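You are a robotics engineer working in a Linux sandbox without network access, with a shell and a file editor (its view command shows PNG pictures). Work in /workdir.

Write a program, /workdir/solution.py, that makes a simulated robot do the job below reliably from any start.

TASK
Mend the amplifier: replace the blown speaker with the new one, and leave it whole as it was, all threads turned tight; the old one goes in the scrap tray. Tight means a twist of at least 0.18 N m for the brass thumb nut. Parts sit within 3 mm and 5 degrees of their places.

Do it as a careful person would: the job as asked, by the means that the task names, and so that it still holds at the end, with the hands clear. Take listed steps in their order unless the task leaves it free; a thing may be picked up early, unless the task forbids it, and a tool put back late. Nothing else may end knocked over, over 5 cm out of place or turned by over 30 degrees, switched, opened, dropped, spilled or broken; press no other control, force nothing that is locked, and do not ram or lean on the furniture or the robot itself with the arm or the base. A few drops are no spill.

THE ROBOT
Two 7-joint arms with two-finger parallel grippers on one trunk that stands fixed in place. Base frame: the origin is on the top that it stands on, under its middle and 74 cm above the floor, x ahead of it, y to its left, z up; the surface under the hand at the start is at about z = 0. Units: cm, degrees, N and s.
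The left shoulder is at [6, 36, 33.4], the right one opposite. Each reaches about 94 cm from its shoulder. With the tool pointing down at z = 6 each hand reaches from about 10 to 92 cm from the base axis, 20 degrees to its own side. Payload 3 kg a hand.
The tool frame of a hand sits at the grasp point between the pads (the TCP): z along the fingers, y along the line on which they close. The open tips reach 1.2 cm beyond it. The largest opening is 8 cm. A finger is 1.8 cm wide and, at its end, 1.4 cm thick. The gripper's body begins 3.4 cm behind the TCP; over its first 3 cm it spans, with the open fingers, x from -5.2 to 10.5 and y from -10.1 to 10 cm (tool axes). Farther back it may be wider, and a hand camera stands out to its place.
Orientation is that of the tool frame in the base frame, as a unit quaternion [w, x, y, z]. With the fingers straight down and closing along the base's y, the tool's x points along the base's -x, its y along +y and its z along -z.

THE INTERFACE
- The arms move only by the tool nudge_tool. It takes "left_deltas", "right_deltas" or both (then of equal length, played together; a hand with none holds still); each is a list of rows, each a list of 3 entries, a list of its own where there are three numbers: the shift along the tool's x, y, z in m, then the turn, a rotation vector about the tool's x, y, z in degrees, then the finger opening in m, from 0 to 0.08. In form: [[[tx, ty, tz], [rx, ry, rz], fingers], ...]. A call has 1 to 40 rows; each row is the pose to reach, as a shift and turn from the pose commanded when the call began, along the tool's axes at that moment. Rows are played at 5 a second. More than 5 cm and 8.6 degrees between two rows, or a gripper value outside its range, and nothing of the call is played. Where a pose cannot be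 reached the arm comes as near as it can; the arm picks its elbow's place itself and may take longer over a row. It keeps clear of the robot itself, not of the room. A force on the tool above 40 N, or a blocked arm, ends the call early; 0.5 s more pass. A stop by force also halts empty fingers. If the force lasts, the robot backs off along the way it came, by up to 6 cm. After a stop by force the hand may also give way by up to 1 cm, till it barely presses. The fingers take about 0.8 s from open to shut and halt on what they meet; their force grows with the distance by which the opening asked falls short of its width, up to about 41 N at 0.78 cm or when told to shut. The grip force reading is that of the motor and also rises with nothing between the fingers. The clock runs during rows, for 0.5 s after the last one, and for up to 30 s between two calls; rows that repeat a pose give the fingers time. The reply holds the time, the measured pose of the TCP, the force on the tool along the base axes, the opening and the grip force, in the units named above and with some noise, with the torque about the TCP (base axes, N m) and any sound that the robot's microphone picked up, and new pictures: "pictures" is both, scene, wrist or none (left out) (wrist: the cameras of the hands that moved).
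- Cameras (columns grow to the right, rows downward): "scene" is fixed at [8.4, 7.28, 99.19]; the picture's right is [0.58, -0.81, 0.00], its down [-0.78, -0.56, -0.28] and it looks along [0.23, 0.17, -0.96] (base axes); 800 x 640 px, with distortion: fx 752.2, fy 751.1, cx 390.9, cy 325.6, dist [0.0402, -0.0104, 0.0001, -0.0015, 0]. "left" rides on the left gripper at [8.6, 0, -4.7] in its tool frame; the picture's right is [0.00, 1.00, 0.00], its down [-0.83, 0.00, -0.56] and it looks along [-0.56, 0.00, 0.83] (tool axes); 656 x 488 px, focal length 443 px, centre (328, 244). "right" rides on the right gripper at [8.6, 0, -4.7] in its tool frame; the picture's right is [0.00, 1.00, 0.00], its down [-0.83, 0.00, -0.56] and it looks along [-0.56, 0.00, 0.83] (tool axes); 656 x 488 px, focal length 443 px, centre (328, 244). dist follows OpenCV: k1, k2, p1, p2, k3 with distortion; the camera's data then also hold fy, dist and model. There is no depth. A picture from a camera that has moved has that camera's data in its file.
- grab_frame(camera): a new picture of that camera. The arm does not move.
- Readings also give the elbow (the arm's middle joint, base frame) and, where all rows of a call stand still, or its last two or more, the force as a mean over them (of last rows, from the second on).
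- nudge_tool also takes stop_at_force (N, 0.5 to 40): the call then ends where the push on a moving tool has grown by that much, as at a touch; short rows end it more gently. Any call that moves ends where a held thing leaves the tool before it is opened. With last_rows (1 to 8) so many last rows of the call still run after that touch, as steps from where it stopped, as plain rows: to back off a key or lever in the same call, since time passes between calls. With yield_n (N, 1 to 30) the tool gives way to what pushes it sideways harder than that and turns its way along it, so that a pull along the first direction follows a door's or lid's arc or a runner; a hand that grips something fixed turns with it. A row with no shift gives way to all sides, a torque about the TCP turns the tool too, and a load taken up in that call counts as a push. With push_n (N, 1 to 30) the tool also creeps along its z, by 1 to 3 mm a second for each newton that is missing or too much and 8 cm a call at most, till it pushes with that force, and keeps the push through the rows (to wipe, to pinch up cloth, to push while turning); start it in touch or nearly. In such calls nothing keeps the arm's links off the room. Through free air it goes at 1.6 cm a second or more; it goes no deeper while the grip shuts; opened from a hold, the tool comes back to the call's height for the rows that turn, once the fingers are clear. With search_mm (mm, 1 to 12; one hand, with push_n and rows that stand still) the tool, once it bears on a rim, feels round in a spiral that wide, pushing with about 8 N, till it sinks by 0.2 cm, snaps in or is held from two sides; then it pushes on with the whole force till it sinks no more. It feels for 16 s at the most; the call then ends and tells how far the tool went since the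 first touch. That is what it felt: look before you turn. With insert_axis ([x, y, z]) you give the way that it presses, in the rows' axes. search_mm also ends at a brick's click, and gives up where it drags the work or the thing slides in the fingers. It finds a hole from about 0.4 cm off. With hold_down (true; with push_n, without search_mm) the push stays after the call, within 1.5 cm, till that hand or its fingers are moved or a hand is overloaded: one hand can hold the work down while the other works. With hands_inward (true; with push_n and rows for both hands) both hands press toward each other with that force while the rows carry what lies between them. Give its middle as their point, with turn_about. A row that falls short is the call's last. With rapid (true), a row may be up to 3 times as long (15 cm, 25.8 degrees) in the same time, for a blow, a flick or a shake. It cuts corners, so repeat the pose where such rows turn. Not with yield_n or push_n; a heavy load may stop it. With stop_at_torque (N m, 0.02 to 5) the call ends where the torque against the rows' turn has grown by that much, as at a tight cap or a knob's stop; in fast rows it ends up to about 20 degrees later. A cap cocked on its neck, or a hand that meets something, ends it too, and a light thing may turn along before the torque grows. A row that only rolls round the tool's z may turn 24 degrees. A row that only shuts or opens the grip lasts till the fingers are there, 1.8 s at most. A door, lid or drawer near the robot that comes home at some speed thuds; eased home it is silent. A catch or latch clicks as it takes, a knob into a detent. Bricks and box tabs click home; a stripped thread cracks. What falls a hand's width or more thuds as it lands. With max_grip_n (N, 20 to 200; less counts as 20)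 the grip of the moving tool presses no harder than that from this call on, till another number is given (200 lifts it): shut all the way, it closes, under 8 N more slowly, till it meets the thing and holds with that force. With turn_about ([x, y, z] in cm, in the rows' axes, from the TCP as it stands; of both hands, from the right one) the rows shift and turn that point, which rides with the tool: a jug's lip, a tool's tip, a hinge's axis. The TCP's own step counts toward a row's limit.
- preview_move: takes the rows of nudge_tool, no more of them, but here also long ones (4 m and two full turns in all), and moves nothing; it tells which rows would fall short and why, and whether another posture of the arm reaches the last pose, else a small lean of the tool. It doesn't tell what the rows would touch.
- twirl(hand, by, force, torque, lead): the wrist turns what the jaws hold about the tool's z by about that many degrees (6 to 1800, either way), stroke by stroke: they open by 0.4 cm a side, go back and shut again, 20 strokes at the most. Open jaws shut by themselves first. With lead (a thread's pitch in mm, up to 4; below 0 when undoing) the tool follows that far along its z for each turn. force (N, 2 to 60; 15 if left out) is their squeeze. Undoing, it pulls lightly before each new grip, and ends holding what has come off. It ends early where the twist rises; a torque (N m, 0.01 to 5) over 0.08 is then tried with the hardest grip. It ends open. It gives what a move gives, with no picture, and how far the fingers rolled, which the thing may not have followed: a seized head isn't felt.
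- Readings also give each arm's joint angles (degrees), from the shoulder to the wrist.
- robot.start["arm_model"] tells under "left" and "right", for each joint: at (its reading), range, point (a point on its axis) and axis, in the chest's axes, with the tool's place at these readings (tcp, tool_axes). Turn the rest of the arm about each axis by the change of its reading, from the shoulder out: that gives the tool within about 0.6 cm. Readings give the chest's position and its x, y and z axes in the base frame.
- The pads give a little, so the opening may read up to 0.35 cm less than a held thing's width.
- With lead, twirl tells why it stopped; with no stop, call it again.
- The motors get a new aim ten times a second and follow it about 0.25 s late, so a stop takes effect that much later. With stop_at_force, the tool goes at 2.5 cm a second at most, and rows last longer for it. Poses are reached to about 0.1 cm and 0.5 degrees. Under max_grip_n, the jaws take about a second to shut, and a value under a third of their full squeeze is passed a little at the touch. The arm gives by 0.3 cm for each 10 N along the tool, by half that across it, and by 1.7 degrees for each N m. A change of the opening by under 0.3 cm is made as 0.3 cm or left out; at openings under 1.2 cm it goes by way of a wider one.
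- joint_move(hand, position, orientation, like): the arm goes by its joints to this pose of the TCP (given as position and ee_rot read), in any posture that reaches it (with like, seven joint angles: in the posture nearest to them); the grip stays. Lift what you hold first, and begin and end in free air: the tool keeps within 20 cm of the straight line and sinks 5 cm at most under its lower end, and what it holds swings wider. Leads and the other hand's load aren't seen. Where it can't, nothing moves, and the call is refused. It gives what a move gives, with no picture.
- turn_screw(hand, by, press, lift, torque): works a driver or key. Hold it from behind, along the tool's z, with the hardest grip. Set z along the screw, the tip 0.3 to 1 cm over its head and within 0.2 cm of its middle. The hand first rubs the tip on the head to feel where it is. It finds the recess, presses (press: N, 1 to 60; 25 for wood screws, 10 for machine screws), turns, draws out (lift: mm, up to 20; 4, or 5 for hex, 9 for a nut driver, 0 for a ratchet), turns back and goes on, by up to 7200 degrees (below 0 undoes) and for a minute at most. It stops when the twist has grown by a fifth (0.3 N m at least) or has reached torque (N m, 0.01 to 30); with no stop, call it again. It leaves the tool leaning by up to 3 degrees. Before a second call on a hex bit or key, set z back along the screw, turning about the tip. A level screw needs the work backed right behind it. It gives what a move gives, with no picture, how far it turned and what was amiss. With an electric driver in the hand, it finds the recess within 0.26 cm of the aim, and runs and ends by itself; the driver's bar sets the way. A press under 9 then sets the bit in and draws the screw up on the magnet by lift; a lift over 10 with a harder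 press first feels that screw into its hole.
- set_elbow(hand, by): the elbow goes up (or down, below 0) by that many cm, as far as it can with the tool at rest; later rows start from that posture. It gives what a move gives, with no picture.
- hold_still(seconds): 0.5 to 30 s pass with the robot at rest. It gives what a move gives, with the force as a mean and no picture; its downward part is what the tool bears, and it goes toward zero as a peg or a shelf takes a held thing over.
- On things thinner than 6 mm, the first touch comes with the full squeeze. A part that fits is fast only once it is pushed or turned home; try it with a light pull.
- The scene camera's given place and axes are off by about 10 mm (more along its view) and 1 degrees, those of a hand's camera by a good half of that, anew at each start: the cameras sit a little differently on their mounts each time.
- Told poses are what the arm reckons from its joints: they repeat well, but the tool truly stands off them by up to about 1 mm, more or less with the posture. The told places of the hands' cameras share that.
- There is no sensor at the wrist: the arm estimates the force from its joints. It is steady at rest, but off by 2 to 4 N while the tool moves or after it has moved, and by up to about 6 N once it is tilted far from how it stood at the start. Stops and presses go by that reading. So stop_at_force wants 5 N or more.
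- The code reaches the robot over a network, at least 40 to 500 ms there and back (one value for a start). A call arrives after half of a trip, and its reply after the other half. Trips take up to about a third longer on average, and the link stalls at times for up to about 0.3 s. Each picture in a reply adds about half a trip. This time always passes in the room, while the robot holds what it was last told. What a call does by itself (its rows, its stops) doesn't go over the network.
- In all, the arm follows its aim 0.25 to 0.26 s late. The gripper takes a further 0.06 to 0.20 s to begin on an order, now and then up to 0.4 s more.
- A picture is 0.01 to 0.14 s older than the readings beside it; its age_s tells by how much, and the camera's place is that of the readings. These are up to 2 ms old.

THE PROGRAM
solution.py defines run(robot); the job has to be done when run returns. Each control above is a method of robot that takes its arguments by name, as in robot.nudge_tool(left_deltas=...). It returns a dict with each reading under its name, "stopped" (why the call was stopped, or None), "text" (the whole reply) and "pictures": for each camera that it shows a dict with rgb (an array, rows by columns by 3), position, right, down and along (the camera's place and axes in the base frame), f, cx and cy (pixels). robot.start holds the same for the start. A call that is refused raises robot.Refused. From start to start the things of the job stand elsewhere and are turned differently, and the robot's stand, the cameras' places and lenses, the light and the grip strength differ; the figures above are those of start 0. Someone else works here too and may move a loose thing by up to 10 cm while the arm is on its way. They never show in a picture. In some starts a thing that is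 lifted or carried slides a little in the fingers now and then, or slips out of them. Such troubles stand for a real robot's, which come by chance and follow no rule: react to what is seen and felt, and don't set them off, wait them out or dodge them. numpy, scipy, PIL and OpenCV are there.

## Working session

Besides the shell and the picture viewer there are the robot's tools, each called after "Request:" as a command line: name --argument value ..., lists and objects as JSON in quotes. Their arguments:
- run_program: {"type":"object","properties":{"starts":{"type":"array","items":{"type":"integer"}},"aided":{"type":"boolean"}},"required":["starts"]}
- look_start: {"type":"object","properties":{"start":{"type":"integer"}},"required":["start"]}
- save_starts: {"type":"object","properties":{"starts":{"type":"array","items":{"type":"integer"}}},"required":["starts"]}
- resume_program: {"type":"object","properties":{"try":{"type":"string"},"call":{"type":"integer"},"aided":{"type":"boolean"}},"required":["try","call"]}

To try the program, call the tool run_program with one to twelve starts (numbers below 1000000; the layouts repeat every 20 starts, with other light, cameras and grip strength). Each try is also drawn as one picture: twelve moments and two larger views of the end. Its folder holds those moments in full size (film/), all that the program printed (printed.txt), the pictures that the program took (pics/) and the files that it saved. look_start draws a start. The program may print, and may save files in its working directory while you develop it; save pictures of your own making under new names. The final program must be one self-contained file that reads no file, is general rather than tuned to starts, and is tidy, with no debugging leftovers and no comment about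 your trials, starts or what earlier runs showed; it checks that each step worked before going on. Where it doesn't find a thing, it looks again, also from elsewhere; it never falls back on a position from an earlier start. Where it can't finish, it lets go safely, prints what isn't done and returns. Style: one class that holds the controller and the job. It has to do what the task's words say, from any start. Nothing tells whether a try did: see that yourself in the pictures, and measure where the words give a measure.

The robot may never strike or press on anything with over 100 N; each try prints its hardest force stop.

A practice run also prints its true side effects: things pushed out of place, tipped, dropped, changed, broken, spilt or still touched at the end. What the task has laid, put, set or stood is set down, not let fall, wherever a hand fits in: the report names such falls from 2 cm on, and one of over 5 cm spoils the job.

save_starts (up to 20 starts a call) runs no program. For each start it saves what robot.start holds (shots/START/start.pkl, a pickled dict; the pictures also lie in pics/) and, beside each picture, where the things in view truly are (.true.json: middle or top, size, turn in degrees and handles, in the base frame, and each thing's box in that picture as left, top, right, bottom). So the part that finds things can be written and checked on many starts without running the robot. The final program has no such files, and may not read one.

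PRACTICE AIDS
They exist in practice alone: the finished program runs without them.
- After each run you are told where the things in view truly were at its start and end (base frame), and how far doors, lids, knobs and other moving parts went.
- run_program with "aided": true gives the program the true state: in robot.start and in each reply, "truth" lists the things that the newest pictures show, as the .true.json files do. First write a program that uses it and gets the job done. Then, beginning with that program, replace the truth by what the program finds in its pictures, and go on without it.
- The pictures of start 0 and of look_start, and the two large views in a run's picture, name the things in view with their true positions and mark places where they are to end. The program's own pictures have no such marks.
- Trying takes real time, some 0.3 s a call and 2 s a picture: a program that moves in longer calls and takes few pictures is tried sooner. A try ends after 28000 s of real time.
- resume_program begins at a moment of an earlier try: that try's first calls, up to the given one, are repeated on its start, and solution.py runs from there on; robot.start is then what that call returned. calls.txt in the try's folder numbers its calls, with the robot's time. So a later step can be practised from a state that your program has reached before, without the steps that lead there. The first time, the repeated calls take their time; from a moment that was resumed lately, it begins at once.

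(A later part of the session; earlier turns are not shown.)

```bash
cd /workdir; cat dev/seg.sh; grep -v '# truth' runs/053_start11/log.txt | awk '/^[0-9]+ /{n=$1} n<=46' | cut -c1-250 | grep -v "nudge n=1 {'pictures" | head -90
```

```text
awk -v a=$2 -v b=$3 '($1 ~ /^[0-9]+$/){on=($1>=a && $1<=b)} on' runs/$1/log.txt | grep -v "# STEP\|# TROUBLE\|# truth\|# cab" | sed -E 's/ M=\[[^]]*\]//; s/ el=\[[^]]*\]//; s/(right|left) joints allow[^|]*\|?//; s/stops so far[^|]*\|?//; s/the commanded pose.*//; s/ t=[0-9.]+ . nudge//; s/\(right hand\)//; s/the force on the tool//; s/stop_at_force/saf/' | cut -c1-${4:-190}
   # STEP survey 0
1 t=0.9 l nudge n=1 {} p=[39.7, 56.67, 38.04] F=[0.0, -0.8, -1.6] M=[0.27, 0.0, -0.04] gap=8.01 g=0.1 j=[-31, -29, -1, 140, 0, 69, -31] el=[-1, 32, 65] left joints allow a turn about the tool's z of: [230.0, -210.0]
2 t=2.7 l nudge n=6 {} p=[39.98, 73.07, 37.97] F=[-0.1, -1.5, -0.6] M=[0.32, -0.02, -0.1] gap=8.01 g=0.0 j=[-35, -10, -12, 122, -2, 67, -46] el=[7, 39, 66] left joints allow a turn about the tool's z of: [160.0, -160.0]
3 t=3.5 l nudge n=1 {} p=[39.97, 73.0, 37.99] F=[-0.3, -1.4, -0.6] M=[0.26, 0.05, -0.17] gap=8.01 g=0.1 j=[-35, -10, -12, 122, -2, 67, -46] el=[7, 39, 66] left joints allow a turn about the tool's z of: [160.0, -160.0]
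4 t=5.3 l joint n=0 {'hand': 'left', 'position': [39.97, 73.0, 37.99], 'orientation': [np.float64(5.606202093591443e-17), np.float64(-0.4021762136323171), np.float64(0.9155622825282683), np.float64(2.4626190635900962e-17)], 'like': [-47.4285895516920
5 t=6.7 r nudge n=4 {} p=[56.83, 6.03, 38.03] F=[1.4, -0.4, -0.8] M=[-0.01, 0.13, 0.02] gap=8.01 g=0.0 j=[36, 19, 5, 86, -2, 75, 40] el=[20, -25, 61] right joints allow a turn about the tool's z of: [80.0, -260.0]
6 t=10.4 r nudge n=13 {} p=[31.18, 30.28, 40.08] F=[0.8, 0.9, 0.8] M=[-0.06, 0.03, 0.31] gap=8.01 g=0.2 j=[55, 56, 19, 25, 16, 113, 72] el=[22, -9, 44] right hand out of reach, approached as far as the arm can: row 13 (row 13: the arm is stretched; s
   # spot cabinet True [34.09 18.63 -0.53][  -0.    -0.1 -179.8] ['0.45/211', '0.48/214', '0.44/209', '0.87/212']
8 t=17.1 l nudge n=1 {} p=[39.96, 72.97, 37.99] F=[0.2, 0.2, 0.3] M=[0.14, -0.06, 0.08] gap=8.01 g=0.1 j=[-50, -10, 2, 123, 0, 67, 0] el=[8, 38, 66] left joints allow a turn about the tool's z of: [210.0, -120.0]
9 t=18.9 l nudge n=6 {} p=[39.99, 60.65, 38.0] F=[-0.1, 1.0, 0.4] M=[0.15, 0.14, -0.01] gap=8.01 g=0.0 j=[-39, -24, 3, 136, 1, 68, -37] el=[2, 32, 66] left joints allow a turn about the tool's z of: [230.0, -180.0]
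10 t=20.5 l joint n=0 {'hand': 'left', 'position': [39.99, 60.65, 38.0], 'orientation': [np.float64(5.824678829223588e-17), np.float64(-0.30844480647540196), np.float64(0.9512422411554019), np.float64(1.888679724818629e-17)], 'like': [-35.93106455941
11 t=23.4 r nudge n=11 {} p=[29.45, 13.08, 42.66] F=[0.5, 1.1, 0.5] M=[-0.15, 0.18, 0.03] gap=8.01 g=0.1 j=[44, 9, 22, 91, -3, 97, 2] el=[13, -25, 63] right joints allow a turn about the tool's z of: [110.0, -210.0]
   # spot cabinet True [34.56 18.99 -0.58][   0.6    0.  -179.9] ['0.95/216']
   # mount [ 0.    0.35 -1.13 -0.47  0.05  0.01] [34.69 19.38  0.77][   0.     0.  -179.9] [0.39]
13 t=26.4 r nudge n=7 {} p=[34.65, 23.43, 25.51] F=[1.0, 1.7, -0.8] M=[-0.2, 0.13, 0.18] gap=8.01 g=0.1 j=[58, 60, 18, 36, -13, 120, 4] el=[21, -8, 43] right joints allow a turn about the tool's z of: [120.0, -220.0]
   # spot cabinet True [34.54 19.32  0.57][  -0.2    0.5 -179.8] ['1.00/216']
   # mount [-0.    0.2  -1.35 -0.07  0.49 -0.  ] [34.14 19.08  0.78][   0.     0.  -179.7] [0.35, 0.15]
15 t=30.1 r nudge n=11 {} p=[36.42, 17.82, 25.34] F=[0.9, -0.7, 0.7] M=[0.0, 0.07, 0.19] gap=8.01 g=0.1 j=[38, 25, 16, 98, 26, 73, 58] el=[21, -22, 59] right joints allow a turn about the tool's z of: [60.0, -310.0]
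   # spot cabinet True [34.23 18.9   0.74][  -0.1    0.2 -179.8] ['1.00/216']
   # mount [ 0.01  0.04 -1.36 -0.07  0.48 -0.01] [34.07 18.94  0.76][   0.     0.  -179.7] [0.37, 0.18, 0.13]
17 t=34.3 r nudge n=13 {} p=[31.38, 17.62, 28.78] F=[-0.2, 0.6, 0.7] M=[-0.04, 0.11, 0.11] gap=8.01 g=0.2 j=[47, 22, 21, 95, -7, 82, 5] el=[17, -20, 60] right joints allow a turn about the tool's z of: [120.0, -240.0]
   # spot cabinet True [34.04 18.93  0.79][  -0.     0.1 -179.7] ['1.00/216']
   # mount [-0.01  0.07 -1.3  -0.02  0.5  -0.08] [34.07 18.94  0.71][   0.     0.  -179.7] [0.37, 0.15, 0.14, 0.27]
19 t=38.6 r nudge n=14 {} p=[37.49, 16.35, 25.78] F=[1.1, 0.3, 0.5] M=[-0.14, 0.05, -0.04] gap=8.01 g=0.0 j=[30, 17, 31, 110, -10, 56, -89] el=[18, -24, 62] right joints allow a turn about the tool's z of: [210.0, -150.0]
   # spot cabinet True [33.96 18.82  0.71][   0.1    0.2 -179.6] ['0.87/215']
   # mount [-0.09  0.03 -1.43 -0.08  0.56 -0.53] [34.07 18.9   0.84][   0.     0.  -179.2] [0.34, 0.44, 0.38, 0.16, 0.55]
21 t=42.4 r nudge n=11 {} p=[37.33, 27.86, 32.6] F=[0.7, -1.1, 1.5] M=[0.07, -0.03, 0.06] gap=8.01 g=0.1 j=[34, 37, 42, 76, -24, 76, -164] el=[23, -18, 55] right joints allow a turn about the tool's z of: [300.0, -50.0]
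   # spot cabinet True [34.13 18.88  0.81][   0.     0.2 -179.2] ['0.93/216']
   # mount [-0.07  0.02 -1.46 -0.12  0.51 -0.63] [34.09 18.9   0.86][   0.     0.  -179.1] [0.32, 0.47, 0.36, 0.18, 0.49, 0.23]
23 t=44.8 r nudge n=4 {} p=[32.39, 19.29, 26.08] F=[2.0, 1.3, 0.4] M=[-0.32, 0.18, -0.07] gap=8.01 g=0.1 j=[17, 13, 48, 123, -21, 32, -160] el=[16, -26, 63] right joints allow a turn about the tool's z of: [290.0, -70.0]
   # spot cabinet True [34.04 18.89  0.82][   0.2    0.1 -179.1] ['0.95/213']
   # mount [-0.03 -0.   -1.43 -0.12  0.46 -0.6 ] [34.07 18.9   0.82][   0.     0.  -179.2] [0.31, 0.42, 0.44, 0.15, 0.54, 0.35, 0.2]
25 t=48.0 r nudge n=8 {} p=[39.99, 18.9, 41.53] F=[-1.1, 0.2, 0.6] M=[-0.11, -0.11, -0.09] gap=8.01 g=0.1 j=[26, 13, 40, 96, -25, 69, -108] el=[15, -25, 63] right joints allow a turn about the tool's z of: [230.0, -100.0]
   # spot scrap tray True [37.46 -3.37  1.07][  -0.1   -0.2 -179.2] ['1.00/64']
   # spot new speaker True [29.92 42.27  0.68][  -0.6   -0.3 -177.1] ['0.82/126']
27 t=63.7 r nudge n=25 {} p=[39.94, -23.06, 38.17] F=[0.4, 1.2, 1.3] M=[-0.17, 0.17, -0.03] gap=8.01 g=0.1 j=[-2, -37, 19, 144, 12, 72, 10] el=[-7, -33, 63] right joints allow a turn about the tool's z of: [140.0, -290.0]
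28 t=65.1 r joint n=0 {'hand': 'right', 'position': [39.94, -23.06, 38.17], 'orientation': [np.float64(6.022159785693296e-17), np.float64(-0.1809443896342201), np.float64(0.9834933288334495), np.float64(1.1079648379460959e-17)], 'like': [20.849545308
   # STEP plan_places 28
   # STEP take_off_nut 28
29 t=71.4 r nudge n=19 {} p=[33.83, 25.64, 14.19] F=[-0.3, -1.6, 0.8] M=[0.01, -0.11, -0.04] gap=3.58 g=0.0 j=[48, 37, 20, 97, -16, 49, -35] el=[21, -15, 54] right joints allow a turn about the tool's z of: [170.0, -190.0]
   # cab True [34.17 18.9   0.81][  -0.     0.1 -179. ] ['0.89/91']
   # spot thumb nut False [34.04 25.7   7.91][  -0.     0.1 -179. ] ['0.08/64', '0.00/64']
31 t=73.3 r nudge n=2 {} p=[33.87, 25.6, 19.97] F=[0.4, -0.1, -1.1] M=[-0.03, -0.01, 0.05] gap=3.58 g=0.0 j=[47, 32, 22, 96, -14, 55, -37] el=[20, -17, 56] right joints allow a turn about the tool's z of: [170.0, -190.0]
32 t=77.8 r nudge n=19 {} p=[38.65, 18.86, 26.12] F=[2.4, 0.4, 0.0] M=[-0.05, 0.1, 0.2] gap=3.58 g=0.1 j=[46, 33, 7, 82, 23, 87, 47] el=[22, -18, 55] right joints allow a turn about the tool's z of: [80.0, -290.0]
   # spot cabinet True [34.07 18.88  0.85][  -0.     0.4 -179.2] ['1.00/216']
34 t=85.5 r nudge n=19 {} p=[33.88, 25.76, 14.46] F=[0.8, 2.1, -0.8] M=[-0.38, 0.03, 0.15] gap=3.58 g=0.3 j=[48, 37, 20, 96, -16, 50, -35] el=[21, -15, 54] right joints allow a turn about the tool's z of: [170.0, -190.0]
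   # cab True [34.17 18.9   0.81][  -0.     0.1 -179. ] ['0.89/95']
   # spot thumb nut False [34.04 25.69  7.92][  -0.     0.1 -179. ] ['0.06/64', '0.00/64']
36 t=88.2 r nudge n=2 {} p=[33.94, 25.65, 19.92] F=[-0.2, 0.3, -0.2] M=[-0.2, 0.0, -0.05] gap=3.58 g=0.1 j=[47, 32, 22, 96, -14, 55, -37] el=[20, -17, 56] right joints allow a turn about the tool's z of: [170.0, -190.0]
37 t=92.6 r nudge n=19 {} p=[38.61, 18.89, 26.06] F=[0.8, -0.5, 1.7] M=[0.04, -0.03, 0.25] gap=3.58 g=0.0 j=[44, 33, 10, 82, 21, 87, 48] el=[23, -18, 55] right joints allow a turn about the tool's z of: [70.0, -290.0]
   # spot cabinet True [34.07 18.89  0.85][  -0.1    0.3 -179.2] ['1.00/216']
39 t=99.6 r nudge n=19 {} p=[33.9, 25.75, 14.6] F=[1.3, 0.3, 1.7] M=[-0.13, 0.17, 0.05] gap=3.58 g=0.0 j=[48, 37, 21, 97, -16, 49, -35] el=[21, -16, 54] right joints allow a turn about the tool's z of: [170.0, -190.0]
   # cab True [34.19 18.91  0.83][  -0.     0.1 -179. ] ['0.90/97']
   # spot thumb nut False [34.06 25.7   7.93][  -0.     0.1 -179. ] ['0.06/64', '0.00/64']
41 t=101.5 r nudge n=2 {} p=[33.93, 25.77, 19.99] F=[0.3, 0.7, 0.5] M=[-0.07, -0.01, 0.07] gap=3.58 g=0.0 j=[47, 32, 22, 96, -14, 54, -36] el=[20, -17, 56] right joints allow a turn about the tool's z of: [170.0, -190.0]
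42 t=106.0 r nudge n=19 {} p=[38.69, 18.96, 26.04] F=[1.8, -0.9, -0.5] M=[0.03, 0.08, 0.29] gap=3.58 g=0.1 j=[44, 34, 10, 82, 21, 87, 48] el=[23, -18, 55] right joints allow a turn about the tool's z of: [80.0, -290.0]
   # spot cabinet True [34.05 18.89  0.83][  -0.     0.2 -179.2] ['1.00/216']
   # TROUBLE LookupError('the fingers could not be brought round the nut')
   # STEP take_off_nut 43
44 t=113.1 r nudge n=19 {} p=[33.93, 25.7, 14.49] F=[0.7, -1.7, -0.4] M=[0.02, 0.09, 0.05] gap=3.58 g=0.1 j=[47, 37, 21, 97, -16, 49, -36] el=[21, -16, 54] right joints allow a turn about the tool's z of: [170.0, -190.0]
   # cab True [34.16 18.89  0.82][  -0.     0.1 -179. ] ['0.91/95']
   # spot thumb nut False [34.03 25.68  7.93][  -0.     0.1 -179. ] ['0.08/64', '0.00/64']
46 t=115.0 r nudge n=2 {} p=[33.95, 25.77, 20.06] F=[0.5, 0.4, 1.1] M=[-0.18, 0.14, 0.01] gap=3.58 g=0.1 j=[46, 32, 23, 96, -14, 55, -37] el=[20, -17, 56] right joints allow a turn about the tool's z of: [170.0, -190.0]
```

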